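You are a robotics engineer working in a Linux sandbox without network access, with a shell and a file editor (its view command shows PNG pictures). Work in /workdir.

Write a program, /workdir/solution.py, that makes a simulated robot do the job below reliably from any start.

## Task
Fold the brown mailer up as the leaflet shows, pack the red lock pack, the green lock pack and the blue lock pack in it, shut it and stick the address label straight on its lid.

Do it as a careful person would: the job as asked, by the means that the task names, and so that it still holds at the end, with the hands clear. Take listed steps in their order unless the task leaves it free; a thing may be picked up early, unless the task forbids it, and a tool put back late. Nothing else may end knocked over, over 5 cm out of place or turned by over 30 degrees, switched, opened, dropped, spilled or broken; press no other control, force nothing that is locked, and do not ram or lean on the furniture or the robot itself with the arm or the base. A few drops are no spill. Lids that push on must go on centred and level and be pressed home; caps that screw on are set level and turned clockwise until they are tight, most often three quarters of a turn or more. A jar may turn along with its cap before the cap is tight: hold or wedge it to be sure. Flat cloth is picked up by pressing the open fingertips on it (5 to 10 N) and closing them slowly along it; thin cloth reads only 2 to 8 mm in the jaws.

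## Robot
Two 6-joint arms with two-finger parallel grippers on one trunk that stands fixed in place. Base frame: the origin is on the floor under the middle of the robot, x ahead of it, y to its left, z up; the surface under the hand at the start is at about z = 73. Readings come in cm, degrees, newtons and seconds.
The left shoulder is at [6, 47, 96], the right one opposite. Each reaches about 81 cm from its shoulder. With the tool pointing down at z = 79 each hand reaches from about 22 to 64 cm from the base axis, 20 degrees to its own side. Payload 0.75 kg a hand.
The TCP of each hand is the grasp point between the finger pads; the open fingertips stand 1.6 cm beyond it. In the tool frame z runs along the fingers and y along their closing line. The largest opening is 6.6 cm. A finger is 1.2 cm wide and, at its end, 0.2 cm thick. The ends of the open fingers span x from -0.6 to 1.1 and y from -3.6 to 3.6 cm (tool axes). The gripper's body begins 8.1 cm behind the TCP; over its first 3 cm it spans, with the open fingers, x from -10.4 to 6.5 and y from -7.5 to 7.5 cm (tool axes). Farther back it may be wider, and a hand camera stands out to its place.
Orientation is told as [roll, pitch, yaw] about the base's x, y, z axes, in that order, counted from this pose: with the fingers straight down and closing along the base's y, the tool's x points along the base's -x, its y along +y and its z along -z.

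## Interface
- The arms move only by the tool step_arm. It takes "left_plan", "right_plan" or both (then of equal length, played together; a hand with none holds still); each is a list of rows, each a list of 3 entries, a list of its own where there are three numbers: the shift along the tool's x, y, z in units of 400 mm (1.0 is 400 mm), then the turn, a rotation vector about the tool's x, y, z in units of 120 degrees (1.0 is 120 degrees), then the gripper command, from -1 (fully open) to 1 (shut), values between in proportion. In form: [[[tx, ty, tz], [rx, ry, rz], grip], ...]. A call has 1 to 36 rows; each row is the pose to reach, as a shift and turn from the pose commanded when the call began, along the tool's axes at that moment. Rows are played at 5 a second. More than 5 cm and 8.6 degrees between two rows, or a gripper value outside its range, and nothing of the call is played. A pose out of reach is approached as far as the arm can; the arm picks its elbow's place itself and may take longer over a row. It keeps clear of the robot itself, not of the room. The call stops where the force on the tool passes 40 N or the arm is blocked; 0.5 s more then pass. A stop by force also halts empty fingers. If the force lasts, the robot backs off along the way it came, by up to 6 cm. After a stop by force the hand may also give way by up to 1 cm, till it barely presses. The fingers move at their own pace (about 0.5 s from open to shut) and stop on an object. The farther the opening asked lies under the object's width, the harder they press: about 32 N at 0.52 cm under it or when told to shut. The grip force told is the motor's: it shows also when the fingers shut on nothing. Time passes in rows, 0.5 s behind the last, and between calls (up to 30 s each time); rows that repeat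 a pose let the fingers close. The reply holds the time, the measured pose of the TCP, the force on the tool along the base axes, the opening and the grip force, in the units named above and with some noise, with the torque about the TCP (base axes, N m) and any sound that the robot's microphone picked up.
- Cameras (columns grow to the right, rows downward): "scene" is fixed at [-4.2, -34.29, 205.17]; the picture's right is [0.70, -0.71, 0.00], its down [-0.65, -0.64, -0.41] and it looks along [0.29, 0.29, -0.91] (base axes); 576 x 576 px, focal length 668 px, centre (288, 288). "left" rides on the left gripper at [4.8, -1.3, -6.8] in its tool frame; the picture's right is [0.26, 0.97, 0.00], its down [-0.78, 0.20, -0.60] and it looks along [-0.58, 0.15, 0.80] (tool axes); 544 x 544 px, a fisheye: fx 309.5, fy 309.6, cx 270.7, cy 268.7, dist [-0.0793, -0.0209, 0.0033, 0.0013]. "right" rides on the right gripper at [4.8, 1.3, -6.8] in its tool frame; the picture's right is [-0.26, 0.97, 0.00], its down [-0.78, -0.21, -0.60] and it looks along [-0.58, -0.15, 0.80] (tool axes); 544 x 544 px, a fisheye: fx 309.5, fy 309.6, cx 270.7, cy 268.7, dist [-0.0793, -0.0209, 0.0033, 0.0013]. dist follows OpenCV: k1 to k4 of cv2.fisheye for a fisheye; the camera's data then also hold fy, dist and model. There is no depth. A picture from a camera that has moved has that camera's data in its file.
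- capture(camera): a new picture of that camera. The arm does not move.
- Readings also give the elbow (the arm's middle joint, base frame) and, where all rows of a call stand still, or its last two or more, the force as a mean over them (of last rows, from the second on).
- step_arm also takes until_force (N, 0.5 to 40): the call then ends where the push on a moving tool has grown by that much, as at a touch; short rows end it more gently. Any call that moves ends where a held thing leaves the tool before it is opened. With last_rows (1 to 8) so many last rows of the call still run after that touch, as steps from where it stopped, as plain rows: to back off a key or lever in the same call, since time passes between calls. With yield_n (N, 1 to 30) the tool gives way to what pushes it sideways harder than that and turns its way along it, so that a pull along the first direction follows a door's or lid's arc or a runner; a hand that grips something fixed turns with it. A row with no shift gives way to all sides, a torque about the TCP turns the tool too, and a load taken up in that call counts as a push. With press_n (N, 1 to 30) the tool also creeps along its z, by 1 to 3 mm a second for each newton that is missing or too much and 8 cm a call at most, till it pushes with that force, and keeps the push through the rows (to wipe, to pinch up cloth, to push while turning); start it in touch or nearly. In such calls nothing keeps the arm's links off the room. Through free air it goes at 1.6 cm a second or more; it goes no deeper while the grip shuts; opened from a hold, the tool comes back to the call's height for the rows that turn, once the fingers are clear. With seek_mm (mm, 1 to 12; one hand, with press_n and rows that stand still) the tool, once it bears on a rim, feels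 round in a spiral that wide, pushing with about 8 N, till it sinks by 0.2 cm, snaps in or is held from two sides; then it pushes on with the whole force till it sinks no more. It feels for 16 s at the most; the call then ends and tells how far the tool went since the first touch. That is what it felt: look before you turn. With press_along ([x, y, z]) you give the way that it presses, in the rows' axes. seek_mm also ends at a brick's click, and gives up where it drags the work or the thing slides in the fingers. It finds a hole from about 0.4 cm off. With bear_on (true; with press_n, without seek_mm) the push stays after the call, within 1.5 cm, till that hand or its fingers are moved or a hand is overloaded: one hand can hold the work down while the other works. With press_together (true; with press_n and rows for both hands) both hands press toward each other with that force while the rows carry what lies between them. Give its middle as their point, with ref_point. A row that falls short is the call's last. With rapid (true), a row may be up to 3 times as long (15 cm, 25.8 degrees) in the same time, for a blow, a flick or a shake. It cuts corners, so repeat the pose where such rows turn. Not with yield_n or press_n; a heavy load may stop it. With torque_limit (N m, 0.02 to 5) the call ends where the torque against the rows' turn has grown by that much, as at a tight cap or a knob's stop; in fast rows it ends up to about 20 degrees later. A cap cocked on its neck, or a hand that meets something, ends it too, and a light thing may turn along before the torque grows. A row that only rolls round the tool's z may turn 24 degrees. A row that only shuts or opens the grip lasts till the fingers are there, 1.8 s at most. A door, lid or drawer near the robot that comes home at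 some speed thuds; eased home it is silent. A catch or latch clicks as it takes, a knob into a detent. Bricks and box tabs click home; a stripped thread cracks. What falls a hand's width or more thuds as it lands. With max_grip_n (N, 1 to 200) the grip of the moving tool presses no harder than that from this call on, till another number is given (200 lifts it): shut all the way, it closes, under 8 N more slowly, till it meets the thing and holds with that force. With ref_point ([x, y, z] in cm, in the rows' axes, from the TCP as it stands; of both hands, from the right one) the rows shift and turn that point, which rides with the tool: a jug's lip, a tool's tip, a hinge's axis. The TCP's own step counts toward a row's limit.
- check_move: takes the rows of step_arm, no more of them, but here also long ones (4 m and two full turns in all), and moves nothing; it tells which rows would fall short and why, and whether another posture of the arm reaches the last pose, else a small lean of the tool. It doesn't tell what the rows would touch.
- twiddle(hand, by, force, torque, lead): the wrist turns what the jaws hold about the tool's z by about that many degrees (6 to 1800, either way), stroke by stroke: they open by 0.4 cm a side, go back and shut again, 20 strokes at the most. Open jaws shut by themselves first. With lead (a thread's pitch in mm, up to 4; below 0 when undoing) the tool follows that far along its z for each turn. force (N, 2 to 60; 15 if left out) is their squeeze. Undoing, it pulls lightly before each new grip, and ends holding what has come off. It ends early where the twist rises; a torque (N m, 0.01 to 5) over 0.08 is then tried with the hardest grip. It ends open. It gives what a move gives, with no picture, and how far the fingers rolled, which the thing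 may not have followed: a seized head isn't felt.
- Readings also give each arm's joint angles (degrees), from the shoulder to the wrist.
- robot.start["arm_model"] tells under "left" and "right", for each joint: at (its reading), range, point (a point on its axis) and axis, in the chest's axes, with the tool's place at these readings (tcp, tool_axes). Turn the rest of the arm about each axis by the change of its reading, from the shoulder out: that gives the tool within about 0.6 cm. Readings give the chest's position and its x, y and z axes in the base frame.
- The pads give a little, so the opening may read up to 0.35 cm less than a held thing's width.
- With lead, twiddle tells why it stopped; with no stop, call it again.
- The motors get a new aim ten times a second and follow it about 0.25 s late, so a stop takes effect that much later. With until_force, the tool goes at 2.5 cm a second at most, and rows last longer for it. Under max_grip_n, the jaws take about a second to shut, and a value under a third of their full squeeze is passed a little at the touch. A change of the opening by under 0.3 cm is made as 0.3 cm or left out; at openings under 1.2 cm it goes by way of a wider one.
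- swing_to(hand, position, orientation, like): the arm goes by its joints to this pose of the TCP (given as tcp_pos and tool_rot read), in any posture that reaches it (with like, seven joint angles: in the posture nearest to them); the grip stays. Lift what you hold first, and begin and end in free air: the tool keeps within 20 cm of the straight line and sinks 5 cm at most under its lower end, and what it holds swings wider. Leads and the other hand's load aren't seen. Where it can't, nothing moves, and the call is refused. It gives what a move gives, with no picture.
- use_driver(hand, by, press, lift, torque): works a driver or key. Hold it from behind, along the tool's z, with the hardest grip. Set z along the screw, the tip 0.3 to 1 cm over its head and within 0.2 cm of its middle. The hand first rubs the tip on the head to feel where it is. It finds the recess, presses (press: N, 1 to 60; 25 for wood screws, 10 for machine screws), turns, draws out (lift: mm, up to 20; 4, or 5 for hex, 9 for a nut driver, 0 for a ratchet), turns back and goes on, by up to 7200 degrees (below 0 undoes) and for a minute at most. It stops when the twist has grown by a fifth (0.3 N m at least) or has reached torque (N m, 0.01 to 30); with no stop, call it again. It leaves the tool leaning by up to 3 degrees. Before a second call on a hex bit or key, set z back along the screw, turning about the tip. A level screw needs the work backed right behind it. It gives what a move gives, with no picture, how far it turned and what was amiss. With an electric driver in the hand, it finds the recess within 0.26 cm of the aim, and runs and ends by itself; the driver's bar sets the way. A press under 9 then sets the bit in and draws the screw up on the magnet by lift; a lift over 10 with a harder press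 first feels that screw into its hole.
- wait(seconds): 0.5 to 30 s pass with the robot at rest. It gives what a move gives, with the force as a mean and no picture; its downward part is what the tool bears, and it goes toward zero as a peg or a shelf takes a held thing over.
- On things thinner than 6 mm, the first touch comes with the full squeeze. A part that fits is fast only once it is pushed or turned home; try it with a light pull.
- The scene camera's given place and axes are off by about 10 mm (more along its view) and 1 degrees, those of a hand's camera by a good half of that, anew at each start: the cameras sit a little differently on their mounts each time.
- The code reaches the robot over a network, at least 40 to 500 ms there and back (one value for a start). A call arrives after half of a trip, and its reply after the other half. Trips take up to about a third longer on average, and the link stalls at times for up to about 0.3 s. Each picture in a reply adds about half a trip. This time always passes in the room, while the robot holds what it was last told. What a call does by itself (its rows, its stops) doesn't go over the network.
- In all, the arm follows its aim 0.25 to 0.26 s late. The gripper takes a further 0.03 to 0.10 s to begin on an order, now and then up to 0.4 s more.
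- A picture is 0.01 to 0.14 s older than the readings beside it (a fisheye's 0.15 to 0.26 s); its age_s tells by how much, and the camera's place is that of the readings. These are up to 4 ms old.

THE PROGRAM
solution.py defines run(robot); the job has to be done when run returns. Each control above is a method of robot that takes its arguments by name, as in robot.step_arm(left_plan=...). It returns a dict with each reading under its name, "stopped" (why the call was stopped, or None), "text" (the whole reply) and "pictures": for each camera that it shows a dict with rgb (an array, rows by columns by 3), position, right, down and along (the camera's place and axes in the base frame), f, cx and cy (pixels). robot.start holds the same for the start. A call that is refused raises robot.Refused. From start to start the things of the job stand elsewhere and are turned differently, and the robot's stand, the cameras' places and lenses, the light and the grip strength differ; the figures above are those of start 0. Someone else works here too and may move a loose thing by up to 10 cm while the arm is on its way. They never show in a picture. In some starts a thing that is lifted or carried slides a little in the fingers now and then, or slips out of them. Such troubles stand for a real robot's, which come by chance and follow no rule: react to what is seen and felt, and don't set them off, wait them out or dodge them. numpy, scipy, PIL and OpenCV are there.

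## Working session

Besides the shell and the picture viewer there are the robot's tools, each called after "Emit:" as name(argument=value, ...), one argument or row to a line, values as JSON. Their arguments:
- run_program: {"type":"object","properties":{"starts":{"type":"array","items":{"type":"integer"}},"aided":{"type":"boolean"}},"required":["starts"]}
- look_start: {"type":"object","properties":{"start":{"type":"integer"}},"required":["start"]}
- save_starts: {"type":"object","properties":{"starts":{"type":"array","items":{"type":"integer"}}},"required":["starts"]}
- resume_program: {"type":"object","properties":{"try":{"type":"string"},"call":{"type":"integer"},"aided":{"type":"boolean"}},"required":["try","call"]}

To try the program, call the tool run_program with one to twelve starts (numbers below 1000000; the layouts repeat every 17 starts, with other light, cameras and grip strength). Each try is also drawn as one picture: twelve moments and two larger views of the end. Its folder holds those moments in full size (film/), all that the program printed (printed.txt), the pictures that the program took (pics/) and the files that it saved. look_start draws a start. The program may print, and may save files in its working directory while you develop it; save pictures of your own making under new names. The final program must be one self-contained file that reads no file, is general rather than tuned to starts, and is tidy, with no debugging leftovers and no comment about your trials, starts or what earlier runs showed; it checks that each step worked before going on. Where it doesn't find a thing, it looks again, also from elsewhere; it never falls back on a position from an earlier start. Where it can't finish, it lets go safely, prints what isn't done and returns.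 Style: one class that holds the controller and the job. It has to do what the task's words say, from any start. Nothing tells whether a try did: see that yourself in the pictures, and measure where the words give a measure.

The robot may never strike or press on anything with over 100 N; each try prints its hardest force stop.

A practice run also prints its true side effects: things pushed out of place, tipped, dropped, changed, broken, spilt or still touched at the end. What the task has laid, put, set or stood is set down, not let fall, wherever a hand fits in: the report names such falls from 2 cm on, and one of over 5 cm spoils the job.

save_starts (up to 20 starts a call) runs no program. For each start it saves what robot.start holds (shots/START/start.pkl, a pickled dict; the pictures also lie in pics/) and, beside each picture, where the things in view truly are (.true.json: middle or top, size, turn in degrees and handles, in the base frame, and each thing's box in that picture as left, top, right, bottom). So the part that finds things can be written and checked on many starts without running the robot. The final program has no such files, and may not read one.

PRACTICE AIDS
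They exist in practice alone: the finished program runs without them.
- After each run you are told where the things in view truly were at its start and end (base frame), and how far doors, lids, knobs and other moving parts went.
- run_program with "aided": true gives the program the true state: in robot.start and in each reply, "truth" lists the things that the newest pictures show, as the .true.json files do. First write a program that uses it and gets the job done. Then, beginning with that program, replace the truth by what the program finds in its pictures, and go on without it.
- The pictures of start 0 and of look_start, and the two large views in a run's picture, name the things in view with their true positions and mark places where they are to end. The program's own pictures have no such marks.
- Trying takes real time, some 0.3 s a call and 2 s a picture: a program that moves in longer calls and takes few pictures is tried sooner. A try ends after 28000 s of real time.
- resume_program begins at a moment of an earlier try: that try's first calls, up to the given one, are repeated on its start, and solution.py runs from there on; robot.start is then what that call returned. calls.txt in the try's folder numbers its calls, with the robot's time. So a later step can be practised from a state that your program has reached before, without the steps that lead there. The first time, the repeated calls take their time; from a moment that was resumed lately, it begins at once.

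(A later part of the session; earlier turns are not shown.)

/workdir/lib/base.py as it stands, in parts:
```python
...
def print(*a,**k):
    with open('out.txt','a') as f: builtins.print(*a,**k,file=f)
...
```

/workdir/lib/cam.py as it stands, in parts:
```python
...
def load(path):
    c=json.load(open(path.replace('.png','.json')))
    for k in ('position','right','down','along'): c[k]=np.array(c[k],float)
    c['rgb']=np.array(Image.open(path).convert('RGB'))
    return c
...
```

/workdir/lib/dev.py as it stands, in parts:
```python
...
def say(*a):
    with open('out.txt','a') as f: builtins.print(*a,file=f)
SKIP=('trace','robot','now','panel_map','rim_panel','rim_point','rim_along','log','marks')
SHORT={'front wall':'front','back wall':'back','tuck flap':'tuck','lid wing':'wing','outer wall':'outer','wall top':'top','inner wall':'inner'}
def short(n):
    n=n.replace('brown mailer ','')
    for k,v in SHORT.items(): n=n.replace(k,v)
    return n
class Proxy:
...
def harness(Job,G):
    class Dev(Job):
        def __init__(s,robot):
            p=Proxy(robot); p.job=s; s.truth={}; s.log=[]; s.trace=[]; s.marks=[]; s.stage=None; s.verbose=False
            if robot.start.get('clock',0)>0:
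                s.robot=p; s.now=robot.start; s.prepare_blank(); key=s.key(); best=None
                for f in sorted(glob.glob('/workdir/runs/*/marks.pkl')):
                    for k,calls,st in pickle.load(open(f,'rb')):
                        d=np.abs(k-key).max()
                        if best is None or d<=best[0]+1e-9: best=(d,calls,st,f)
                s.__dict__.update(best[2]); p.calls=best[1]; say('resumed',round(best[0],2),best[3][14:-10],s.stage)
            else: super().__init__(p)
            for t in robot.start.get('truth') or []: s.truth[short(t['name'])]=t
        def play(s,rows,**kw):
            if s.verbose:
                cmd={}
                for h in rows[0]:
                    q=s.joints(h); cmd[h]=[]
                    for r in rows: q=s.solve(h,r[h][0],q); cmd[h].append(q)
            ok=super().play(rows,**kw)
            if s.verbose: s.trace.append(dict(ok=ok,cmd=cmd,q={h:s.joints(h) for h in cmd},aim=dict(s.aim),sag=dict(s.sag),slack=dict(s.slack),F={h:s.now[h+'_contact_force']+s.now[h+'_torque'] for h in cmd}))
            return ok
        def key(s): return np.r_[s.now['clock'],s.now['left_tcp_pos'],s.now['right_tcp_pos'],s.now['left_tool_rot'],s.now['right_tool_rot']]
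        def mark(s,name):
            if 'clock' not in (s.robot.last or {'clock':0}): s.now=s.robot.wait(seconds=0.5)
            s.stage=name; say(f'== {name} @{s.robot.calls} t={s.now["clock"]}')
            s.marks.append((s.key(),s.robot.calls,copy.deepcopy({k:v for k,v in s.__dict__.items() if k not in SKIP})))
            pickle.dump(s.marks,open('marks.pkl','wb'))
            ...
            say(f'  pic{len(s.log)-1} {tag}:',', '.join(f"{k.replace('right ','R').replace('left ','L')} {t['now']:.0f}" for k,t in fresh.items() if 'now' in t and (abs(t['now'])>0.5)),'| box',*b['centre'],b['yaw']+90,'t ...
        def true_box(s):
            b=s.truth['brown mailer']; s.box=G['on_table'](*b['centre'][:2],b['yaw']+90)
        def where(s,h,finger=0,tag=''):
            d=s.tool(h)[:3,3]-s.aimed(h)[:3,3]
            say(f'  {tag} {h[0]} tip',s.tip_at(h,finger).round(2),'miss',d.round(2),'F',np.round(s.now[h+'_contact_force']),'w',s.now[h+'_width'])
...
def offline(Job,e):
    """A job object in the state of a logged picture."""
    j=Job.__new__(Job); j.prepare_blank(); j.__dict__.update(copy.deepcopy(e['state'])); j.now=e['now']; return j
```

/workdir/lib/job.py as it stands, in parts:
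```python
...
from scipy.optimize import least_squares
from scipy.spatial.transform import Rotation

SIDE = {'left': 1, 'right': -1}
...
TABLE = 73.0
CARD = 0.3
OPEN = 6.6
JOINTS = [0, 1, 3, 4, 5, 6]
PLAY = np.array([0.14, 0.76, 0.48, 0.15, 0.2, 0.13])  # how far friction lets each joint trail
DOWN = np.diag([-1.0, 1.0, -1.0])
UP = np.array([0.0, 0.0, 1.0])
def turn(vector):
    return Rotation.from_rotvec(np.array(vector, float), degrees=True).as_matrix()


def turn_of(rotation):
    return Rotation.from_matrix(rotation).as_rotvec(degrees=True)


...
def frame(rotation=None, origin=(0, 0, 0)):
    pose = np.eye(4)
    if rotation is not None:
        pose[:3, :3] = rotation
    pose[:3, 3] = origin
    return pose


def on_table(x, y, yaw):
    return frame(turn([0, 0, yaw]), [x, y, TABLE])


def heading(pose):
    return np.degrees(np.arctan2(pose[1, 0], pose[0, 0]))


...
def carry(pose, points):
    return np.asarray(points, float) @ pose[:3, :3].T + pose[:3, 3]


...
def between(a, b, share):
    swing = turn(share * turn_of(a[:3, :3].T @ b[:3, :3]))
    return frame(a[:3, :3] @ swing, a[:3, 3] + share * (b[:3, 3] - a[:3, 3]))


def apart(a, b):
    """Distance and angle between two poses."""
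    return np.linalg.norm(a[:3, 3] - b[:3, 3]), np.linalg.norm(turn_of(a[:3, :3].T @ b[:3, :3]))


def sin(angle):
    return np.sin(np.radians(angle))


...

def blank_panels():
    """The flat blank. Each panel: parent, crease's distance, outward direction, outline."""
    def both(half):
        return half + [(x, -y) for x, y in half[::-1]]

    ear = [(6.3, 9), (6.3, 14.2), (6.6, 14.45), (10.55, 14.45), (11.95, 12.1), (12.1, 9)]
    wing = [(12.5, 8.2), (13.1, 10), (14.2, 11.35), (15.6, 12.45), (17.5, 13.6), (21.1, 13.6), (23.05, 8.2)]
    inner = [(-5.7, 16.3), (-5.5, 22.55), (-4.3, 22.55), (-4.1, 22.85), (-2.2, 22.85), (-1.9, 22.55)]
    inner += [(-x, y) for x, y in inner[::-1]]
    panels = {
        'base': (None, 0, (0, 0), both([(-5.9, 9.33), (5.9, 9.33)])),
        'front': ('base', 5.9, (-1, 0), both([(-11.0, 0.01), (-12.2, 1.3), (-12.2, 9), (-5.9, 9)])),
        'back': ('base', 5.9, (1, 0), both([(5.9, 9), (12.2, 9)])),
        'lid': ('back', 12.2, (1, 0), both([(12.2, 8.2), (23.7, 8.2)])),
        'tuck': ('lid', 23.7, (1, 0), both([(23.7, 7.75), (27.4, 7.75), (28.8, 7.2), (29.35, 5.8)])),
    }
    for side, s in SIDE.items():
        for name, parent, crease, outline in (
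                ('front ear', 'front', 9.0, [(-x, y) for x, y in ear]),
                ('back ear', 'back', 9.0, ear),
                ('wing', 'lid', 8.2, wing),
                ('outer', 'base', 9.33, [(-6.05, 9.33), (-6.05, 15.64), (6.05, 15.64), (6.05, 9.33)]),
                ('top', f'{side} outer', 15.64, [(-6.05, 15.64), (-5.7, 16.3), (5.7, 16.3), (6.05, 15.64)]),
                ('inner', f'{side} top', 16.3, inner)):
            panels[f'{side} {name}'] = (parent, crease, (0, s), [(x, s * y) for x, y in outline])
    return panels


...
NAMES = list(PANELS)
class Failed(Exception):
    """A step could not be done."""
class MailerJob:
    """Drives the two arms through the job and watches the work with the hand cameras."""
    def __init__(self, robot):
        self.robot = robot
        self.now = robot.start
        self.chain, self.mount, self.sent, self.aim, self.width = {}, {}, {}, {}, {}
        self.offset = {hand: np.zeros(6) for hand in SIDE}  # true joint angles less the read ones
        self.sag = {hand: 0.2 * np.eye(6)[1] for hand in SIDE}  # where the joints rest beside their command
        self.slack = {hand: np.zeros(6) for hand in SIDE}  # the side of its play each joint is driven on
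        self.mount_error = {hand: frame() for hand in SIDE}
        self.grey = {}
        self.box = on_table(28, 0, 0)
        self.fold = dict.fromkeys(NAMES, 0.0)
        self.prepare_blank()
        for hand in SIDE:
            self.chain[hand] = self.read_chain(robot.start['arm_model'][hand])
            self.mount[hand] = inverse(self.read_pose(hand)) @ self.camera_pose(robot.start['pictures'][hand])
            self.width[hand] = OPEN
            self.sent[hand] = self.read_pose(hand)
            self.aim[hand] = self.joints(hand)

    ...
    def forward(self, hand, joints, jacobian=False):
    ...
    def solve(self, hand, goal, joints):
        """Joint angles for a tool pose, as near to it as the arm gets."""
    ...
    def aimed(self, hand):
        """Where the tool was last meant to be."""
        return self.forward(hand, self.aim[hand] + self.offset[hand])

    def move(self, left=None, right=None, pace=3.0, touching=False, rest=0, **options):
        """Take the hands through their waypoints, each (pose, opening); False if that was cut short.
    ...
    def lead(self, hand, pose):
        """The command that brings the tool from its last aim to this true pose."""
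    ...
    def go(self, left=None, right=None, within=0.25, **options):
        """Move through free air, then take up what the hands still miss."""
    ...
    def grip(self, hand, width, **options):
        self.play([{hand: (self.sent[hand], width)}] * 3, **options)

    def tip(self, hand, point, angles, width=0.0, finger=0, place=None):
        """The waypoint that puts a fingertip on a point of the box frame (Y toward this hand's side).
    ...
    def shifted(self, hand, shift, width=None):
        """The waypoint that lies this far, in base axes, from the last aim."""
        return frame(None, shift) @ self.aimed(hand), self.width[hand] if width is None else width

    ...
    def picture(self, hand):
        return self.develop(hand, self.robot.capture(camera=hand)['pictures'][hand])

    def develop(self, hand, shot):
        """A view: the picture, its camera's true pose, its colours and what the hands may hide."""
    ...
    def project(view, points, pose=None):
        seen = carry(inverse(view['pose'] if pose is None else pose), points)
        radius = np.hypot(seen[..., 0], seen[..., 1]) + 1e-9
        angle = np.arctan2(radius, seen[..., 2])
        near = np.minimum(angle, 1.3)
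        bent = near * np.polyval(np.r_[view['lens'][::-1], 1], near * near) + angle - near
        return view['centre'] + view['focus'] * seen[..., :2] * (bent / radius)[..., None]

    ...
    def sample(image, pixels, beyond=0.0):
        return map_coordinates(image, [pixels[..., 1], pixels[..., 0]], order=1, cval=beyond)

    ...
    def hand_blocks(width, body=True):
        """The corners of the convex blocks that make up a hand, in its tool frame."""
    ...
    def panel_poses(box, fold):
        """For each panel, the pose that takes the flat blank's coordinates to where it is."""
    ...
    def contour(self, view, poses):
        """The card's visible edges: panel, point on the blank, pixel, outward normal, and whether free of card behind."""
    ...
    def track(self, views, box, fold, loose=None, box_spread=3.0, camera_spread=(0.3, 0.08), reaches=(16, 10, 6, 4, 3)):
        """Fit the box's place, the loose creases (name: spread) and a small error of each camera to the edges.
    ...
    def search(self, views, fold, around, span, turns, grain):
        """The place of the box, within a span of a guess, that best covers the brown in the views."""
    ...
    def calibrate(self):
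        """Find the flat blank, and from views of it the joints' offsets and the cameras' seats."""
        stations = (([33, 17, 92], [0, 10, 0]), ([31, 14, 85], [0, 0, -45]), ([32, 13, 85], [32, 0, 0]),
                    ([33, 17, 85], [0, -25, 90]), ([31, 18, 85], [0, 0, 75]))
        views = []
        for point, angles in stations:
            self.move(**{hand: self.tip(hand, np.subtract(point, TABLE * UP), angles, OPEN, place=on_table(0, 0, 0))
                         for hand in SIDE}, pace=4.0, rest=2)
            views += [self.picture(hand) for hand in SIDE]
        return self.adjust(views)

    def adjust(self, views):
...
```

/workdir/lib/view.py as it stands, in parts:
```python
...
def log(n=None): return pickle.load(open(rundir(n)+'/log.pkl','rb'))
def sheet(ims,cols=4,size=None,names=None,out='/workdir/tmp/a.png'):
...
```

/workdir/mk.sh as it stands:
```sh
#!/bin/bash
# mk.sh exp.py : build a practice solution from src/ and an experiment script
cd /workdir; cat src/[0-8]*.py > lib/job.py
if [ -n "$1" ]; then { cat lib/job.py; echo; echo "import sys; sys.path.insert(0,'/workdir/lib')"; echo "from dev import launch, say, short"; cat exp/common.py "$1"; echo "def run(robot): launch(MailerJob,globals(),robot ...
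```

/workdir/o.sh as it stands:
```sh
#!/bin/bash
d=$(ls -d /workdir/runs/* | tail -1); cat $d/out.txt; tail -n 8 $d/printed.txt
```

View /workdir/tmp/a.png

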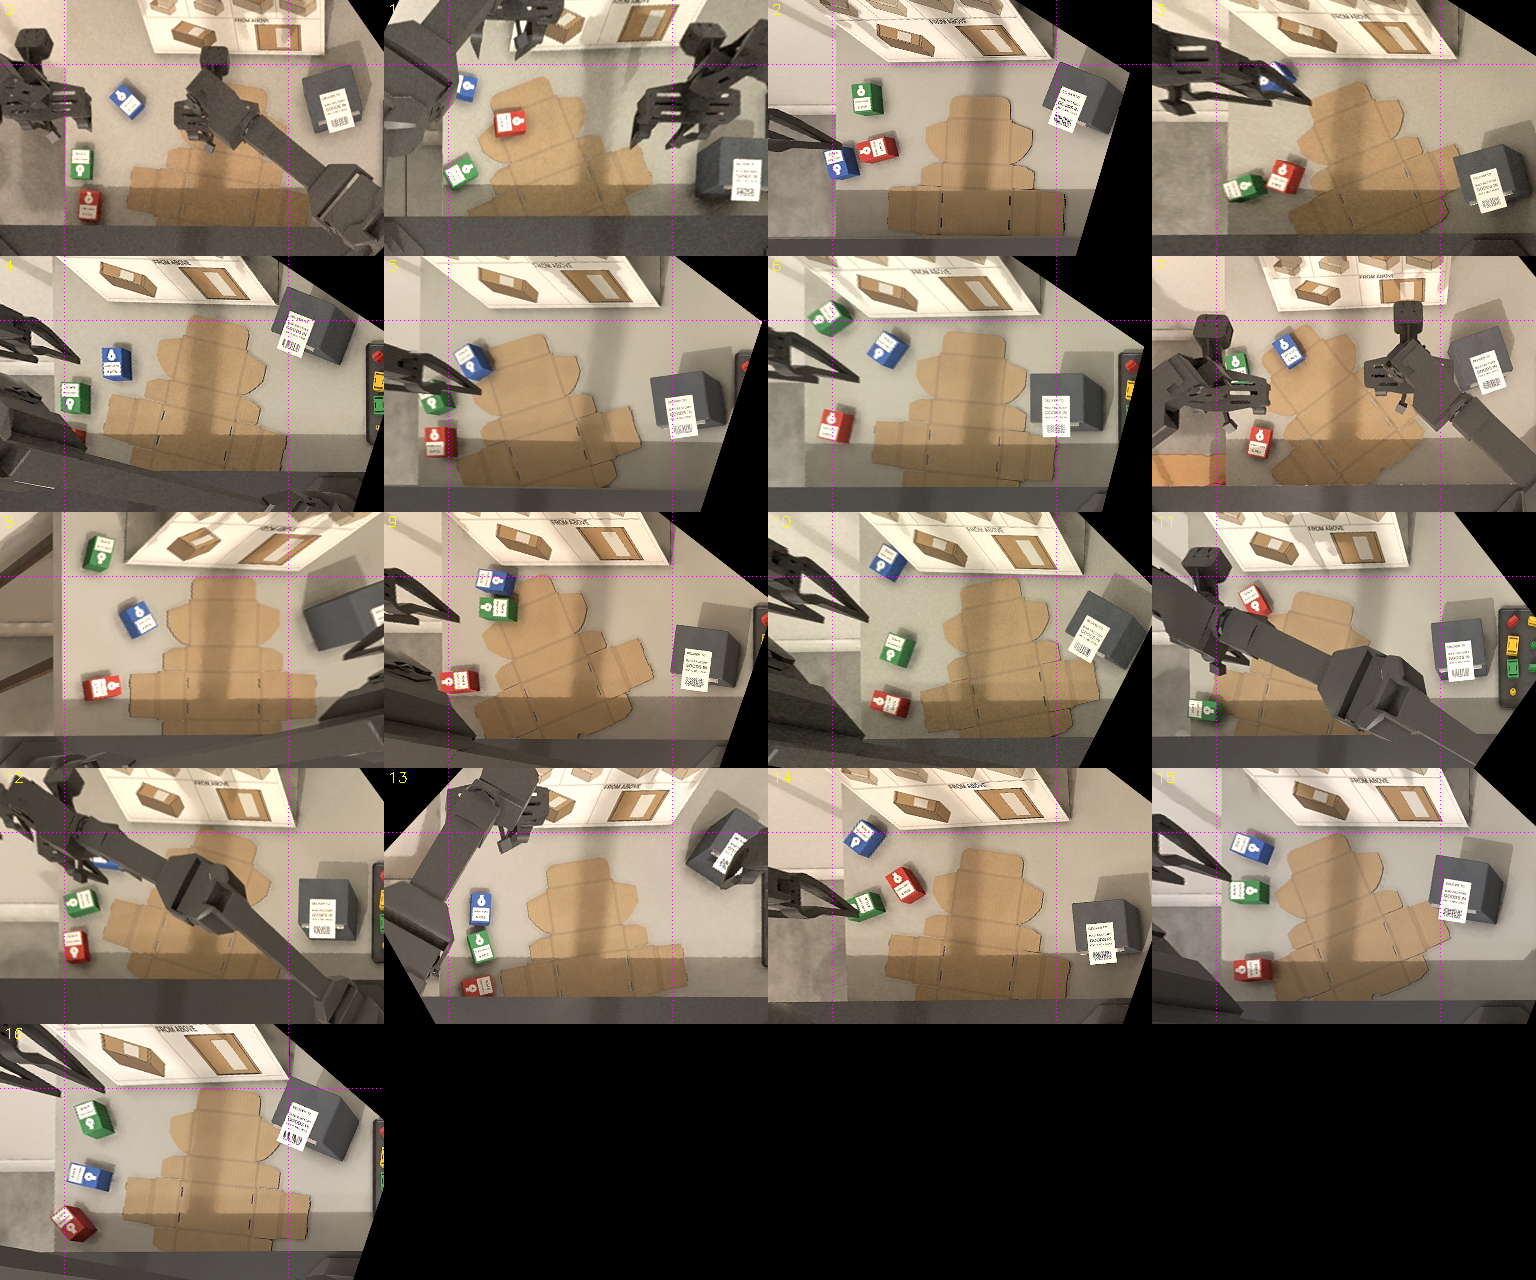

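```bash
cd /workdir
python3 - <<'E'
import pickle,numpy as np,json
s=pickle.load(open('shots/4/start.pkl','rb'))
for h in ('left','right'): print(h,s['arm_model'][h]['range'],s['arm_model'][h]['at'])
import sys; sys.path.insert(0,'lib')
import view
L=view.log(14)
for t in L[0]['truth']+L[1]['truth']:
    if 'pack' in t['name'] or 'label' in t['name'] or 'inside' in t['name']: print(t)
E
ls runs; python3 - <<'E'
import sys; sys.path.insert(0,'/workdir/lib')
import view,glob,pickle
for d in sorted(glob.glob('/workdir/runs/*/log.pkl')): print(d[14:-8],len(pickle.load(open(d,'rb'))),end='; ')
E
```

```text
left [[-175.0, 175.0], [-104.0, 70.0], [0.0, 0.0], [2.0, 178.0], [-175.0, 175.0], [-105.0, 126.0], [-175.0, 175.0]] [30.7, 20.0, 0.0, 80.87, 0.08, 80.12, 30.45]
right [[-175.0, 175.0], [-104.0, 70.0], [0.0, 0.0], [2.0, 178.0], [-175.0, 175.0], [-105.0, 126.0], [-175.0, 175.0]] [51.39, 13.21, 0.0, 75.87, -0.01, 91.84, 51.15]
{'name': 'red lock pack', 'centre': [26.3, 26.7, 74.0], 'size': [4.8, 7.2, 2.0], 'yaw': -96.0, 'tilt': 0, 'foot_top_z': [73.0, 75.0]}
{'name': 'brown mailer inside', 'top': [29.1, -3.6, 73.3], 'size': [14.2, 9.1], 'yaw': -103.0}
{'name': 'green lock pack', 'centre': [37.5, 25.1, 74.0], 'size': [4.8, 7.2, 2.0], 'yaw': 89.0, 'tilt': 0, 'foot_top_z': [73.0, 75.0]}
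{'name': 'blue lock pack', 'centre': [45.9, 14.7, 74.0], 'size': [4.8, 7.2, 2.0], 'yaw': -88.0, 'tilt': 0, 'foot_top_z': [73.0, 75.0]}
{'name': 'address label', 'centre': [49.5, -35.0, 80.5], 'size': [6.0, 9.0, 0.0], 'yaw': -111.0, 'tilt': 0, 'foot_top_z': [80.4, 80.6]}
{'name': 'red lock pack', 'centre': [26.3, 26.7, 74.0], 'size': [4.8, 7.2, 2.0], 'yaw': -96.0, 'tilt': 0, 'foot_top_z': [73.0, 75.0]}
{'name': 'brown mailer inside', 'top': [29.1, -3.6, 73.3], 'size': [14.2, 9.1], 'yaw': -103.0}
{'name': 'green lock pack', 'centre': [37.5, 25.1, 74.0], 'size': [4.8, 7.2, 2.0], 'yaw': 89.0, 'tilt': 0, 'foot_top_z': [73.0, 75.0]}
{'name': 'blue lock pack', 'centre': [45.9, 14.7, 74.0], 'size': [4.8, 7.2, 2.0], 'yaw': -88.0, 'tilt': 0, 'foot_top_z': [73.0, 75.0]}
{'name': 'address label', 'centre': [49.5, -35.0, 80.5], 'size': [6.0, 9.0, 0.0], 'yaw': -111.0, 'tilt': 0, 'foot_top_z': [80.4, 80.6]}
002_start4
003_start4
004_start4
005_start4
006_start4
007_start4
008_start4
009_start4
010_start4
011_start21
011_start38
011_start4
012_start4
013_start4
013_start6
014_start4
015_start4
016_start4
017_start4
018_start4
019_start4
020_start4
021_start4
003_start4 36; 004_start4 8; 005_start4 7; 006_start4 6; 007_start4 6; 008_start4 16; 009_start4 14; 010_start4 16; 012_start4 10; 013_start4 0; 013_start6 0; 014_start4 21; 015_start4 12; 016_start4 10; 017_start4 0; 018_start4 6; 019_start4 7; 020_start4 12; 021_start4 13; 
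```

```bash
cd /workdir && python3 - <<'E'
s=open('src/00_head.py').read()
s=s.replace("OPEN = 6.6\n","OPEN = 6.6\nPACK = np.array([7.2, 4.8, 2.0])\nCOLOURS = ('red', 'green', 'blue')\n")
s=s.replace("def heading(pose):","FLOOR = on_table(0, 0, 0)\n\n\ndef heading(pose):")
s=s.replace("def blank_panels():",'''def corners(size):
    """The corners of a block that stands on the origin."""
    return np.array([[x, y, z] for x in (-0.5, 0.5) for y in (-0.5, 0.5) for z in (0, 1)]) * size


def outside(outline, points):
    """How far each point lies outside the convex hull of an outline in the plane (below 0: inside)."""
    sides = ConvexHull(outline[:, :2]).equations
    return (points[..., :2] @ sides[:, :2].T + sides[:, 2]).max(-1)


def blank_panels():''')
s=s.replace("from scipy.spatial.transform","from scipy.spatial import ConvexHull\nfrom scipy.spatial.transform")
s=s.replace("        self.fold = dict","        self.packs = {}\n        self.fold = dict") if False else s
open('src/00_head.py','w').write(s)
for f in ('src/00_head.py','src/10_motion.py'):
    s=open(f).read()
    s=s.replace("        self.fold = dict.fromkeys(NAMES, 0.0)\n","        self.fold = dict.fromkeys(NAMES, 0.0)\n        self.packs = {}\n")
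    open(f,'w').write(s)
s=open('src/20_vision.py').read()
s=s.replace("place=on_table(0, 0, 0))","place=FLOOR)")
s=s.replace("        return self.adjust(views)\n","        if not self.adjust(views):\n            raise Failed('the flat mailer was not found')\n        return views\n")
open('src/20_vision.py','w').write(s)
E
cat > src/25_things.py <<'E'

    # ------------------------------------------------------------------ packs and label in pictures

    @staticmethod
    def paint(view, colour):
        """Where the picture shows a pack's colour."""
        warm, red = view['warm'], view['red']
        mask = {'red': (red > 0.7) & (warm > 0.7), 'green': (red < -0.4) & (warm - red > 0.1),
                'blue': (warm < -0.55) & (warm - red < -0.25)}[colour]
        mask = (mask & (view['hidden'] < 0.5) & (view['light'] > 2.6)).astype(np.uint8)
        return cv2.morphologyEx(mask, cv2.MORPH_OPEN, np.ones((2, 2), np.uint8), anchor=(0, 0)) & mask

    def on_level(self, view, pixels, height):
        """The points that these pixels show, if they lie this high over the table."""
        eye, rays = view['pose'][:3, 3], self.rays(view, pixels)
        return eye + rays * ((TABLE + height - eye[2]) / np.minimum(rays[..., 2:], -1e-3))

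    def see_pack(self, view, colour, level=0.0):
        """A pack's pose from its outline and how well that is seen, or None."""
        pixels = np.argwhere(self.paint(view, colour))[:, ::-1]
        spots = self.on_level(view, pixels, level + 1.5)
        near = (spots[:, 0] > 14) & (spots[:, 0] < 72) & (spots[:, 1] > -28) & (spots[:, 1] < 44)
        pixels, spots, found = pixels[near], spots[near], []
        while len(pixels) > 40 and len(found) < 3:
            part = np.linalg.norm(spots - np.median(spots[np.linalg.norm(spots - spots[0], axis=1) < 9], 0), axis=1) < 7
            part[0] = True
            if part.sum() > 40:
                found.append(self.fit_pack(view, pixels[part], spots[part].mean(0), level))
            pixels, spots = pixels[~part], spots[~part]
        return max((sight for sight in found if sight[1] > 0), key=lambda sight: sight[1], default=None)

    def fit_pack(self, view, pixels, middle, level):
        def filled(points):
            hull = cv2.convexHull(np.round(points * 8).astype(np.int32))
            return cv2.fillConvexPoly(np.zeros(view['hidden'].shape, np.uint8), hull, 1, shift=3)

        def pose(x):
            return frame(turn([0, 0, x[2]]), [x[0], x[1], TABLE + level])

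        def outline(x):
            return self.project(view, carry(pose(x), corners(PACK)))

        seen, clear = filled(pixels), view['hidden'] < 0.5
        rim = np.argwhere(seen > cv2.erode(seen, np.ones((3, 3), np.uint8)))[::2, ::-1]
        free = self.sample(cv2.dilate(view['hidden'], np.ones((7, 7), np.uint8)), rim) < 0.5

        def misses(x):
            miss = outside(outline(x), rim)
            return np.r_[np.where(free, miss, np.maximum(miss, 0)), 0.3 * (x[:2] - middle[:2])]

        x = min((least_squares(misses, [*middle[:2], yaw], loss='soft_l1', x_scale=[1, 1, 15], max_nfev=20)
                 for yaw in (0, 60, 120)), key=lambda fit: fit.cost).x
        model = filled(outline(x))
        overlap = (seen & model)[clear].sum() / max(1, (seen | model)[clear].sum())
        shown = model[clear].sum() / max(1, model.sum())
        return pose(x), (overlap > 0.78 and shown > 0.5) * overlap * shown ** 3 * np.sqrt(model.sum())

    def see_packs(self, views, colours=COLOURS):
        """Note the best sighting of each pack in these views; gives the colours that were seen."""
        seen = []
        for colour in colours:
            sights = [sight for sight in (self.see_pack(view, colour) for view in views) if sight]
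            if sights:
                self.packs[colour] = max(sights, key=lambda sight: sight[1])[0]
                seen.append(colour)
        return seen
E
./mk.sh; cat > tmp/t1.py <<'E'
import sys,time; sys.path.insert(0,'lib')
import view,dev,job,numpy as np
from job import *
L=view.log(14); st=L[-1]['state']
for i,e in enumerate(L):
    if e['cam']!='left': continue
    j=dev.offline(MailerJob,e); j.offset=st['offset']; j.mount_error=st['mount_error']
    v=j.develop('left',e['pic']); T={t['name']:t for t in L[0]['truth']}
    t0=time.time(); out=[]
    for c in COLOURS:
        s=j.see_pack(v,c); t=T[c+' lock pack']
        if s: out.append(f"{c} {(s[0][:2,3]-t['centre'][:2]).round(2)} {(heading(s[0])-t['yaw'])%180-90:.0f} q{s[1]:.0f}")
    print(i,*out,round(time.time()-t0,2))
E
python3 tmp/t1.py
```

```text
0 red [0.21 0.94] -4 q49 green [0.53 0.56] -1 q27 blue [0.55 0.03] -1 q57 0.1
2 green [0.65 0.51] -1 q67 0.05
4 red [1.31 1.66] -88 q30 blue [0.45 0.08] -1 q65 0.08
6 blue [0.43 0.2 ] -2 q71 0.05
8 red [0.29 0.61] 0 q60 green [0.55 0.49] -1 q81 0.07
10 green [0.5  0.22] -0 q63 blue [ 0.62 -0.17] -1 q55 0.1
19 0.0
```

```bash
cd /workdir && cat > tmp/t1.py <<'E'
import sys,time; sys.path.insert(0,'lib')
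import view,dev,job,numpy as np
from job import *
L=view.log(14); st=L[-1]['state']; ims=[]
for i in (0,6,8):
    e=L[i]
    j=dev.offline(MailerJob,e); j.offset=st['offset']; j.mount_error=st['mount_error']
    v=j.develop('left',e['pic']); T={t['name']:t for t in L[0]['truth']}
    im=cv2.resize(v['rgb'],None,fx=3,fy=3,interpolation=cv2.INTER_CUBIC)
    b=T['brown mailer']; box=on_table(*b['centre'][:2],b['yaw']+90)
    for p in j.contour(v,j.panel_poses(box,dict.fromkeys(NAMES,0.)))[2]: cv2.circle(im,tuple((p*3+1).astype(int)),2,(255,0,255),-1)
    for c in COLOURS:
        t=T[c+' lock pack']
        for p in j.project(v,carry(on_table(*t['centre'][:2],t['yaw']+90),corners(PACK))): cv2.circle(im,tuple((p*3+1).astype(int)),3,(255,255,0),-1)
    ims.append(im[::-1,::-1][400:1500,100:1200])
view.sheet(ims,3,600)
print(st['offset'],turn_of(st['mount_error']['left'][:3,:3]),st['mount_error']['left'][:3,3])
E
python3 tmp/t1.py
```

```text
{'left': array([-1.31,  0.55, -0.62,  2.96, -0.12, -0.04]), 'right': array([-0.36,  0.08, -0.14,  2.2 , -1.36, -0.42])} [-0.22  0.07 -0.01] [ 0.51 -0.04  0.15]
```

View /workdir/tmp/a.png

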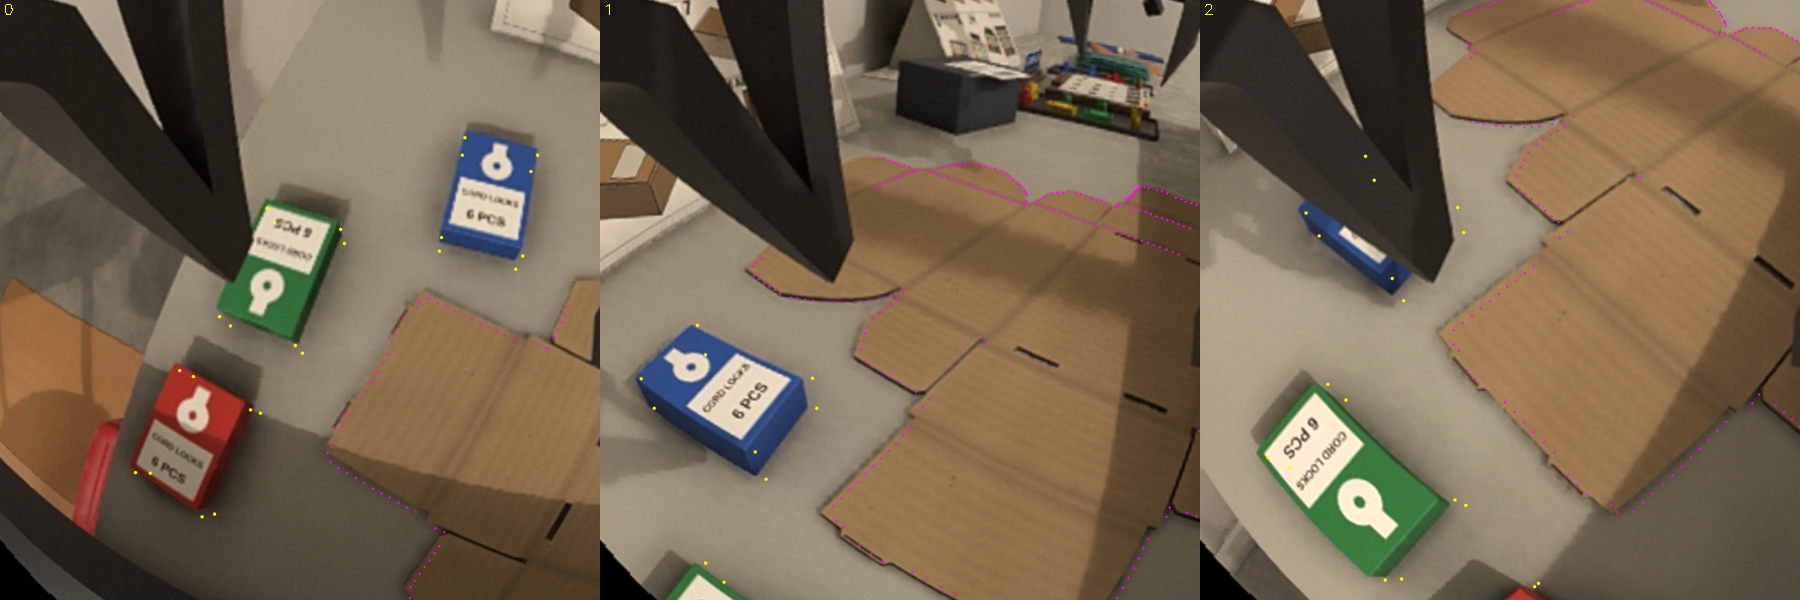

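```bash
cd /workdir && cat > src/30_hands.py <<'E'

    # ------------------------------------------------------------------ common moves

    def home(self, hand):
        return self.tip(hand, [31, 25, 21], [0, 10, 0], OPEN, place=FLOOR)

    def park(self, *hands):
        self.move(**{hand: self.home(hand) for hand in hands or SIDE}, pace=4.0, rest=1)

    def rise(self, hand, height=4.0, width=None):
        self.move(**{hand: self.shifted(hand, height * UP, width)}, touching=True)

    def strain(self, hand, pose):
        """How far a pose lies out of the arm's reach or too near the platform, in cm."""
        start, joints = self.home(hand)[0], np.array([45, 15, 85, 0, 80, 45.0])
        for share in (0, 0.5, 1):
            joints = self.solve(hand, between(start, pose, share), joints)
        distance, angle = apart(self.forward(hand, joints), pose)
        x, _, z = carry(pose, np.concatenate(self.hand_blocks(OPEN))).T
        return distance + angle / 5 + max(0, np.minimum(20.3 - x, 86 - z).max()) + max(0, 22 - joints[2]) / 10

    def look(self, hands=SIDE, loose=None, span=4, views=None):
        """Follow the box and its loose creases in new pictures; gives the matched edges."""
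        views = views or [self.picture(hand) for hand in hands]
        start = self.search(views, self.fold, self.box, span, range(-2 * span, 2 * span + 1, 4), 1.0) if span else self.box
        self.box, self.fold, _, edges = self.track(views, start, self.fold, loose)
        return edges

    def hold(self, hand, point, angles=(0, -20, 90), width=OPEN, above=5.0):
        """Press the card on the table with the fingertips."""
        self.move(**{hand: [self.tip(hand, [*point, z], angles, width) for z in (above, 1.2)]})
        self.move(**{hand: self.tip(hand, [point[0], point[1] + 0.75 * sin(-angles[1]), CARD - 0.6], angles, width)},
                  pace=1.0, touching=True)

    def drag(self, goal, spots):
        """Slide the flat blank to a place under one fingertip of each hand."""
        start = self.box
        self.move(**{hand: [self.tip(hand, [*spots[hand], z], [0, 0, 0]) for z in (6, 1.2)] for hand in SIDE})
        self.move(**{hand: [self.tip(hand, [*spots[hand], CARD - 0.5], [0, 0, 0], place=between(start, goal, share))
                            for share in (0, 0.33, 0.67, 1)] for hand in SIDE}, pace=1.0, touching=True)
        self.box = goal
        self.move(**{hand: self.shifted(hand, 6 * UP) for hand in SIDE}, touching=True)
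E
cat > src/40_packs.py <<'E'

    # ------------------------------------------------------------------ handling the packs

    def pack_grasp(self, pack, yaw, pitch, height=0.0, width=OPEN):
        return self.tip('left', [0, 0, 0.7 + height], [0, pitch, yaw], width, place=pack)

    def choose_grasp(self, pack, goals):
        """The grasp (yaw, pitch) and the first of the goals that the left hand reaches with it."""
        def cost(place, yaw, pitch):
            pose = self.pack_grasp(place, yaw, pitch)[0]
            x, y, z = carry(pose, np.concatenate(self.hand_blocks(OPEN))).T
            leaflet = np.minimum(x - 60 - 0.3 * (z - TABLE), min(27, place[1, 3]) - y).max()
            return self.strain('left', pose) + 0.3 * max(0, leaflet)

        grasps = [(yaw, pitch) for pitch in (0, 12, -12, 25, -25, 35, -35) for yaw in (0, 180)]
        costs = {grasp: cost(pack, *grasp) + abs(grasp[1]) / 200 for grasp in grasps}
        options = []
        for goal in goals:
            for grasp in sorted(grasps, key=costs.get)[:6]:
                options.append((costs[grasp] + cost(goal, *grasp), grasp, goal))
                if options[-1][0] < 0.3:
                    return options[-1][1:]
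        return min(options, key=lambda option: option[0])[1:]

    def pick(self, colour, goals):
        """Take up a pack so that it can be set on one of the goals; gives the grasp and that goal."""
        for _ in range(3):
            grasp, goal = self.choose_grasp(self.packs[colour], goals)
            before = self.packs[colour]
            self.move(left=self.pack_grasp(before, *grasp, 8), pace=4.0, rest=2)
            sight = self.see_pack(self.picture('left'), colour, before[2, 3] - TABLE)
            if sight is None:
                self.find_packs([colour])
                continue
            pack = sight[0] if sight[0][:3, 0] @ before[:3, 0] > 0 else sight[0] @ frame(turn([0, 0, 180]))
            self.packs[colour] = pack
            if np.max(np.divide(apart(pack, before), [2, 15])) > 1:
                continue
            self.go(left=self.pack_grasp(pack, *grasp, 2.2))
            self.move(left=self.pack_grasp(pack, *grasp), pace=1.5)
            self.grip('left', 3.5)
            held = abs(self.now['left_width'] - PACK[1]) < 0.6
            if held and self.move(left=self.pack_grasp(pack, *grasp, 3, 3.5), touching=True):
                return grasp, goal
            self.grip('left', OPEN)
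            self.rise('left', 6)
        raise Failed(f'the {colour} pack could not be picked up')

    def set_down(self, colour, grasp, goal, width=OPEN):
        """Lower the held pack on its goal and let go."""
        done = (self.go(left=self.pack_grasp(goal, *grasp, 2.6, 3.5))
                and self.move(left=self.pack_grasp(goal, *grasp, -0.1, 3.5), pace=1.0, touching=True))
        self.grip('left', width)
        self.packs[colour] = goal
        self.rise('left', 7)
        return done

    def find_packs(self, colours=COLOURS):
        """Look over the table with the left hand till these packs have been seen."""
        missing = list(colours)
        for point, angles in (([38, 20, 20], [0, 10, 0]), ([50, 18, 18], [0, 15, 0]), ([30, 24, 16], [0, 0, 0]),
                              ([44, 24, 20], [0, -10, 70]), ([36, 4, 24], [10, 10, 0])):
            self.move(left=self.tip('left', point, angles, OPEN, place=FLOOR), pace=4.0, rest=2)
            seen = self.see_packs([self.picture('left')], missing)
            missing = [colour for colour in missing if colour not in seen]
            if not missing:
                return
        raise Failed(f'the {missing[0]} pack was not found')

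    def clearance(self, place, zones, colour):
        """The gap between a pack at this place and the zones, and that between its grasp and the other packs."""
        rim = carry(place, [[x, y, 0] for x in np.linspace(-3.6, 3.6, 5) for y in (-2.4, 0, 2.4)])
        wide = np.r_[rim, carry(place, [[x, y, 0] for x in (-1.2, 1.2) for y in (-4.0, 4.0)])]
        others = [carry(pack, corners(PACK + [0, 1.5, 0])) for name, pack in self.packs.items() if name != colour]
        return (min(outside(zone, rim).min() for zone in zones),
                min(outside(other, wide).min() for other in others))

    def parking_spots(self, colour, zones):
        """Places for a pack outside the zones, the farthest into the table's far left corner first."""
        spots = []
        for yaw in (0, 90):
            depth = PACK[yaw // 90] / 2
            for x in np.arange(59.5 - depth, 24, -1.0):
                for y in np.arange(self.leftmost, -5, -1.0):
                    spot = on_table(x, y, yaw)
                    if min(self.clearance(spot, zones, colour)) > 0.2:
                        spots.append(spot)
        spots.sort(key=lambda spot: -spot[1, 3] - 0.5 * spot[0, 3])
        return [spot @ frame(turn([0, 0, yaw])) for spot in spots[:8] for yaw in (0, 180)]

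    def make_room(self, zones):
        """Carry the packs that lie in these zones to free places."""
        for _ in range(8):
            crowding = [colour for colour in COLOURS if self.clearance(self.packs[colour], zones, colour)[0] < -0.5]
            if not crowding:
                return
            colour = max(crowding, key=lambda name: self.packs[name][0, 3])
            spots = self.parking_spots(colour, zones)
            if not spots:
                raise Failed(f'there is no room to put the {colour} pack aside')
            if not self.set_down(colour, *self.pick(colour, spots)):
                self.find_packs([colour])
        raise Failed('the packs could not be put aside')

    @staticmethod
    def work_zones(line):
        """What the blank and the hands sweep while it is folded with its middle on this y."""
        return [np.array([[x, y] for x in xs for y in (-40, line + reach)])
                for xs, reach in (((10, 48.5), 25.5), ((39, 49), 29.5), ((10, 55.5), 9))]
E
./mk.sh; cat > tmp/t2.py <<'E'
import sys,time,json,glob,pickle; sys.path.insert(0,'lib')
import job,numpy as np
from job import *
class R: pass
for s in range(17):
    d={}
    for f in glob.glob(f'shots/{s}/pics/*.true.json'):
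        t=json.load(open(f)); t=t if isinstance(t,list) else t.get('things',t)
        for x in t: d[x['name']]=x
    r=R(); r.start=pickle.load(open(f'shots/{s}/start.pkl','rb')); j=MailerJob(r)
    j.packs={c:on_table(*d[c+' lock pack']['centre'][:2],d[c+' lock pack']['yaw']+90) for c in COLOURS}
    j.leftmost=max(p[1,3] for p in j.packs.values())+1.5
    l=d['address label']; lab=on_table(*l['centre'][:2],l['yaw']+90)
    disp=carry(lab,corners([12,12,7])+[3.9,0,0])
    line=max(-9,disp[:,1].max()+24); zones=j.work_zones(line); out=[]; t0=time.time()
    for k in range(4):
        cr=[c for c in COLOURS if j.clearance(j.packs[c],zones,c)[0]<-0.5]
        if not cr: break
        c=max(cr,key=lambda n:j.packs[n][0,3]); sp=j.parking_spots(c,zones)
        if not sp: out.append(c+' NONE'); break
        g,goal=j.choose_grasp(j.packs[c],sp)
        out.append(f"{c[0]}{g}->{goal[:2,3].round(1)},{heading(goal):.0f} s{j.strain('left',j.pack_grasp(j.packs[c],*g)[0]):.1f}/{j.strain('left',j.pack_grasp(goal,*g)[0]):.1f}"); j.packs[c]=goal
    print(s,round(line,1),*out,round(time.time()-t0,1))
E
python3 tmp/t2.py
```

```text
0 -3.1 b(0, 0)->[57.1 28.7],90 s0.0/0.0 0.4
1 -5.7 r(180, 0)->[44.9 29.2],0 s0.0/0.0 0.4
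2 -3.2 g(180, 0)->[57.1 30.1],90 s0.0/0.0 r(180, 0)->[49.9 30.1],0 s0.0/0.0 0.9
3 -9 r(0, 25)->[57.1 22.4],90 s0.0/0.0 0.4
4 -4.6 b(0, 0)->[57.1 28.2],90 s0.0/0.0 g(180, 0)->[49.9 28.2],0 s0.0/0.0 0.8
5 -2.3 b(0, 0)->[57.1 32.5],90 s0.0/0.0 0.5
6 -1.8 b(180, 0)->[52.1 26. ],90 s0.0/0.0 0.4
7 -4.5 b(0, 0)->[56.1 24.8],90 s0.0/0.0 g(0, 0)->[56.1 16.8],90 s0.0/0.0 r(0, 0)->[36.1 24.8],90 s0.0/0.0 1.2
8 -2.1 b(180, 0)->[56.1 25.5],90 s0.0/0.0 r(180, 0)->[56.1 17.5],90 s0.0/0.0 0.8
9 -6.4 g(0, 12)->[57.1 27.4],90 s0.0/0.0 0.4
10 -7.0 g(180, 0)->[55.1 19.2],90 s0.0/0.0 r(0, 25)->[57.1 11.2],90 s0.0/0.0 0.7
11 -2.4 0.0
12 -7.1 g(0, 0)->[57.1 28. ],90 s0.0/0.0 0.4
13 -3.8 b(0, 25)->[57.1 24.3],90 s0.0/0.0 g(0, 25)->[57.1 16.3],90 s0.0/0.0 r(180, 35)->[52.9  8.3],0 s4.7/0.0 1.3
14 -9 r(0, 0)->[52.1 14.1],90 s0.0/0.0 g(180, 0)->[36.1 22.1],90 s0.0/0.0 0.8
15 -5.0 g(0, 12)->[56.1 10.1],90 s0.0/0.1 red NONE 0.6
16 -3.9 g(180, 0)->[56.1 26.6],90 s0.0/0.0 b(0, 0)->[56.1 18.6],90 s0.0/0.0 r(180, 12)->[36.1 26.6],90 s0.0/0.0 1.2
```

```bash
cd /workdir && python3 - <<'E'
s=open('src/40_packs.py').read()
s=s.replace("""        spots.sort(key=lambda spot: -spot[1, 3] - 0.5 * spot[0, 3])
        return [spot @ frame(turn([0, 0, yaw])) for spot in spots[:8] for yaw in (0, 180)]
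""","""        spots.sort(key=lambda spot: -spot[1, 3] - 0.5 * spot[0, 3])
        piles = [frame(None, PACK[2] * UP) @ pack for name, pack in self.packs.items()
                 if name != colour and self.clearance(pack, zones, name)[0] > -0.5 and not self.covered(name)]
        return [spot @ frame(turn([0, 0, yaw])) for spot in spots[:8] or piles for yaw in (0, 180)]

    def covered(self, colour):
        \"\"\"Whether another pack lies on this one.\"\"\"
        gaps = [pack[:3, 3] - self.packs[colour][:3, 3] for pack in self.packs.values()]
        return any(gap[2] > 1 and np.hypot(*gap[:2]) < 5 for gap in gaps)
""")
s=s.replace("(((10, 48.5), 25.5), ((39, 49), 29.5), ((10, 55.5), 9))","(((10, 48.5), 23.5), ((37, 45), 26), ((39, 49), 29.5), ((10, 55.5), 9))")
open('src/40_packs.py','w').write(s)
s=open('lib/dev.py').read()
s=s.replace("""            ok=super().play(rows,**kw)
""","""            ok=super().play(rows,**kw)
            s.check(rows)
""")
s=s.replace("        def key(s):","""        def lead(s,hand,pose):
            c=super().lead(hand,pose); s.wanted.append((hand,pose,G['apart'](s.aimed(hand),pose))); return c
        def check(s,rows):
            worst={}; n=len(rows[0])
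            for i,(h,p,(d,a)) in enumerate(s.wanted):
                w=rows[min(i//n,len(rows)-1)][h][1]; B=s.hand_blocks(w); P=G['carry'](p,np.concatenate(B)); body=P[np.concatenate(B)[:,2]<0]
                for k,v in (('reach',d+a/5-0.15),('table',73.5-body[:,2].min()),('platform',np.minimum(19.5-P[:,0],85.2-P[:,2]).max()),('leaflet',np.minimum(P[:,0]-60.5-0.3*(P[:,2]-73),20-P[:,1]).max())):
                    if v>0: worst[h[0]+' '+k]=round(max(v,worst.get(h[0]+' '+k,0)),1)
            if worst: say(f'   ?{s.robot.calls}',worst)
            s.wanted=[]
        def key(s):""")
s=s.replace("s.verbose=False","s.verbose=False; s.wanted=[]").replace("SKIP=('trace',","SKIP=('wanted','truth','trace',")
s=s.replace("        def true_box(s):","""        def look(s,hands=('left','right'),loose=None,span=4,views=None):
            n=len(s.log); e=super().look(hands,loose,span,views); b=s.truth.get('brown mailer'); T={}
            for x in s.log[n:]: T.update({short(t['name']):t.get('now') for t in x['truth'] or []})
            err=np.r_[s.box[:2,3]-b['centre'][:2],G['heading'](s.box)-b['yaw']-90].round(1) if b and 'brown mailer' in T else ''
            say(f'  look{len(s.log)-1}',s.box[:2,3].round(1),round(G['heading'](s.box),1),'err',err,f"good {e['good'].sum()}/{len(e['good'])}",*[f"{k.replace('right ','R').replace('left ','L')} {s.fold[k]:.0f}/{T.get(k) if T.get(k) is None else round(T[k])}" for k in loose or {}])
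            return e
        def true_box(s):""")
open('lib/dev.py','w').write(s)
E
cat > exp/common.py <<'E'
def true_line(j):
    l=j.truth['address label']; lab=on_table(*l['centre'][:2],l['yaw']+90)
    return max(-9,carry(lab,corners([12,12,7])+[3.9,0,0])[:,1].max()+24)
E
cat > exp/e8.py <<'E'
def script(j):
    V=j.calibrate(); say(j.see_packs([v for v in V if v['hand']=='left'])); j.mark('cal')
    j.leftmost=max(p[1,3] for p in j.packs.values())+1.5; j.line=true_line(j); say('line',j.line)
    j.park(); j.look()
    j.drag(on_table(26,j.line,0),{h:(9,12) for h in SIDE}); j.park(); j.look(); j.mark('dragged')
    j.find_packs(); j.make_room(j.work_zones(j.line)); j.park(); j.look(); j.mark('room')
E
./mk.sh exp/e8.py
```

```text
(no output)
```

Emit:
run_program(
  starts=[4],
  aided=true,
)

```text
start 4: the program ran to its end; ended at 88 s after 57 calls; force stops 0; side effects: none; picture: runs/022_start4/film.png
truly, at the start (base frame, cm): brown mailer middle [28.7, -3.6, 73.1], turned -103.0 degrees; red lock pack middle [26.3, 26.7, 74.0], turned -96.0 degrees; brown mailer inside top [29.1, -3.6, 73.3], turned -103.0 degrees; green lock pack middle [37.5, 25.1, 74.0], turned 89.0 degrees; blue lock pack middle [45.9, 14.7, 74.0], turned -88.0 degrees; address label middle [49.5, -35.0, 80.5], turned -111.0 degrees; brown mailer left inner wall middle [33.1, 15.4, 73.1], turned to 0.0 degrees (shut 90.0, open 0.0); brown mailer left wall top middle [32.3, 12.0, 73.1], turned to 0.0 degrees (shut 90.0, open 0.0); brown mailer left back ear middle [40.0, 5.7, 73.1], turned to 0.0 degrees (shut 90.0, open 0.0); brown mailer left outer wall middle [31.5, 8.6, 73.1], turned to -0.0 degrees (shut 90.0, open 0.0); brown mailer right back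 ear middle [34.7, -16.9, 73.1], turned to 0.0 degrees (shut 90.0, open 0.0); brown mailer left lid wing middle [48.6, 2.6, 73.1], turned to 0.0 degrees (shut 90.0, open 0.0); brown mailer right outer wall middle [25.8, -15.7, 73.1], turned to -0.0 degrees (shut 90.0, open 0.0); brown mailer right wall top middle [25.0, -19.1, 73.1], turned to 0.0 degrees (shut 90.0, open 0.0); brown mailer back wall middle [37.5, -5.6, 73.1], turned to -0.0 degrees (shut 90.0, open 0.0); brown mailer right inner wall middle [24.3, -22.5, 73.1], turned to 0.0 degrees (shut 90.0, open 0.0)
truly, at the end (base frame, cm): brown mailer middle [27.7, -3.7, 73.2], turned -97.0 degrees; red lock pack middle [26.3, 26.7, 74.0], turned -96.0 degrees; brown mailer inside top [28.1, -3.8, 73.3], turned -97.0 degrees; green lock pack middle [49.3, 28.6, 74.0], turned -90.0 degrees; blue lock pack middle [56.5, 28.6, 74.0], turned 0.0 degrees; address label middle [49.5, -35.0, 80.5], turned -111.0 degrees; brown mailer right inner wall middle [25.3, -23.0, 73.2], turned to -0.0 degrees (shut 90.0, open 0.0); brown mailer right wall top middle [25.7, -19.6, 73.2], turned to -0.0 degrees (shut 90.0, open 0.0); brown mailer left inner wall middle [30.0, 15.6, 73.2], turned to -0.0 degrees (shut 90.0, open 0.0); brown mailer right back ear middle [35.1, -16.3, 73.1], turned to -0.0 degrees (shut 90.0, open 0.0); brown mailer right outer wall middle [26.1, -16.1, 73.2], turned to 0.0 degrees (shut 90.0, open 0.0); brown mailer left wall top middle [29.6, 12.2, 73.1], turned to 0.0 degrees (shut 90.0, open 0.0); brown mailer right lid wing middle [44.3, -16.3, 73.2], turned to 0.0 degrees (shut 90.0, open 0.0); brown mailer left outer wall middle [29.2, 8.7, 73.1], turned to -0.0 degrees (shut 90.0,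 open 0.0); brown mailer right front ear middle [17.4, -14.2, 73.2], turned to 0.0 degrees (shut 90.0, open 0.0); brown mailer left front ear middle [20.2, 8.9, 73.2], turned to 0.0 degrees (shut 90.0, open 0.0)
truly, parts that move: brown mailer left inner wall turns from 90 (shut) to 0 (open) degrees: 0 at the start, 0 to 0 on the way, -0 at the end; brown mailer left wall top turns from 90 (shut) to 0 (open) degrees: 0 at the start, 0 to 0 on the way, 0 at the end; brown mailer left back ear turns from 90 (shut) to 0 (open) degrees: 0 at the start, 0 to 0 on the way, 0 at the end; brown mailer left outer wall turns from 90 (shut) to 0 (open) degrees: -0 at the start, -0 to -0 on the way, -0 at the end; brown mailer right back ear turns from 90 (shut) to 0 (open) degrees: 0 at the start, 0 to 0 on the way, -0 at the end; brown mailer left lid wing turns from 90 (shut) to 0 (open) degrees: 0 at the start, 0 to 0 on the way, 0 at the end; brown mailer right outer wall turns from 90 (shut) to 0 (open) degrees: -0 at the start, -0 to -0 on the way, 0 at the end; brown mailer right wall top turns from 90 (shut) to 0 (open) degrees: 0 at the start, 0 to 0 on the way, -0 at the end
```

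```bash
cd /workdir && ./o.sh
```

```text
['red', 'green', 'blue']
== cal @16 t=20.2
line -4.645944746971658
  look11 [28.9 -3.4] -13.4 err [ 0.2  0.2 -0.4] good 151/152
  look13 [27.9 -3.5] -7.0 err [ 0.2  0.2 -0. ] good 129/131
== dragged @26 t=35.4
  look19 [27.9 -3.5] -7.0 err [0.2 0.2 0. ] good 127/129
== room @57 t=87.9
end @57 t=87.9
```

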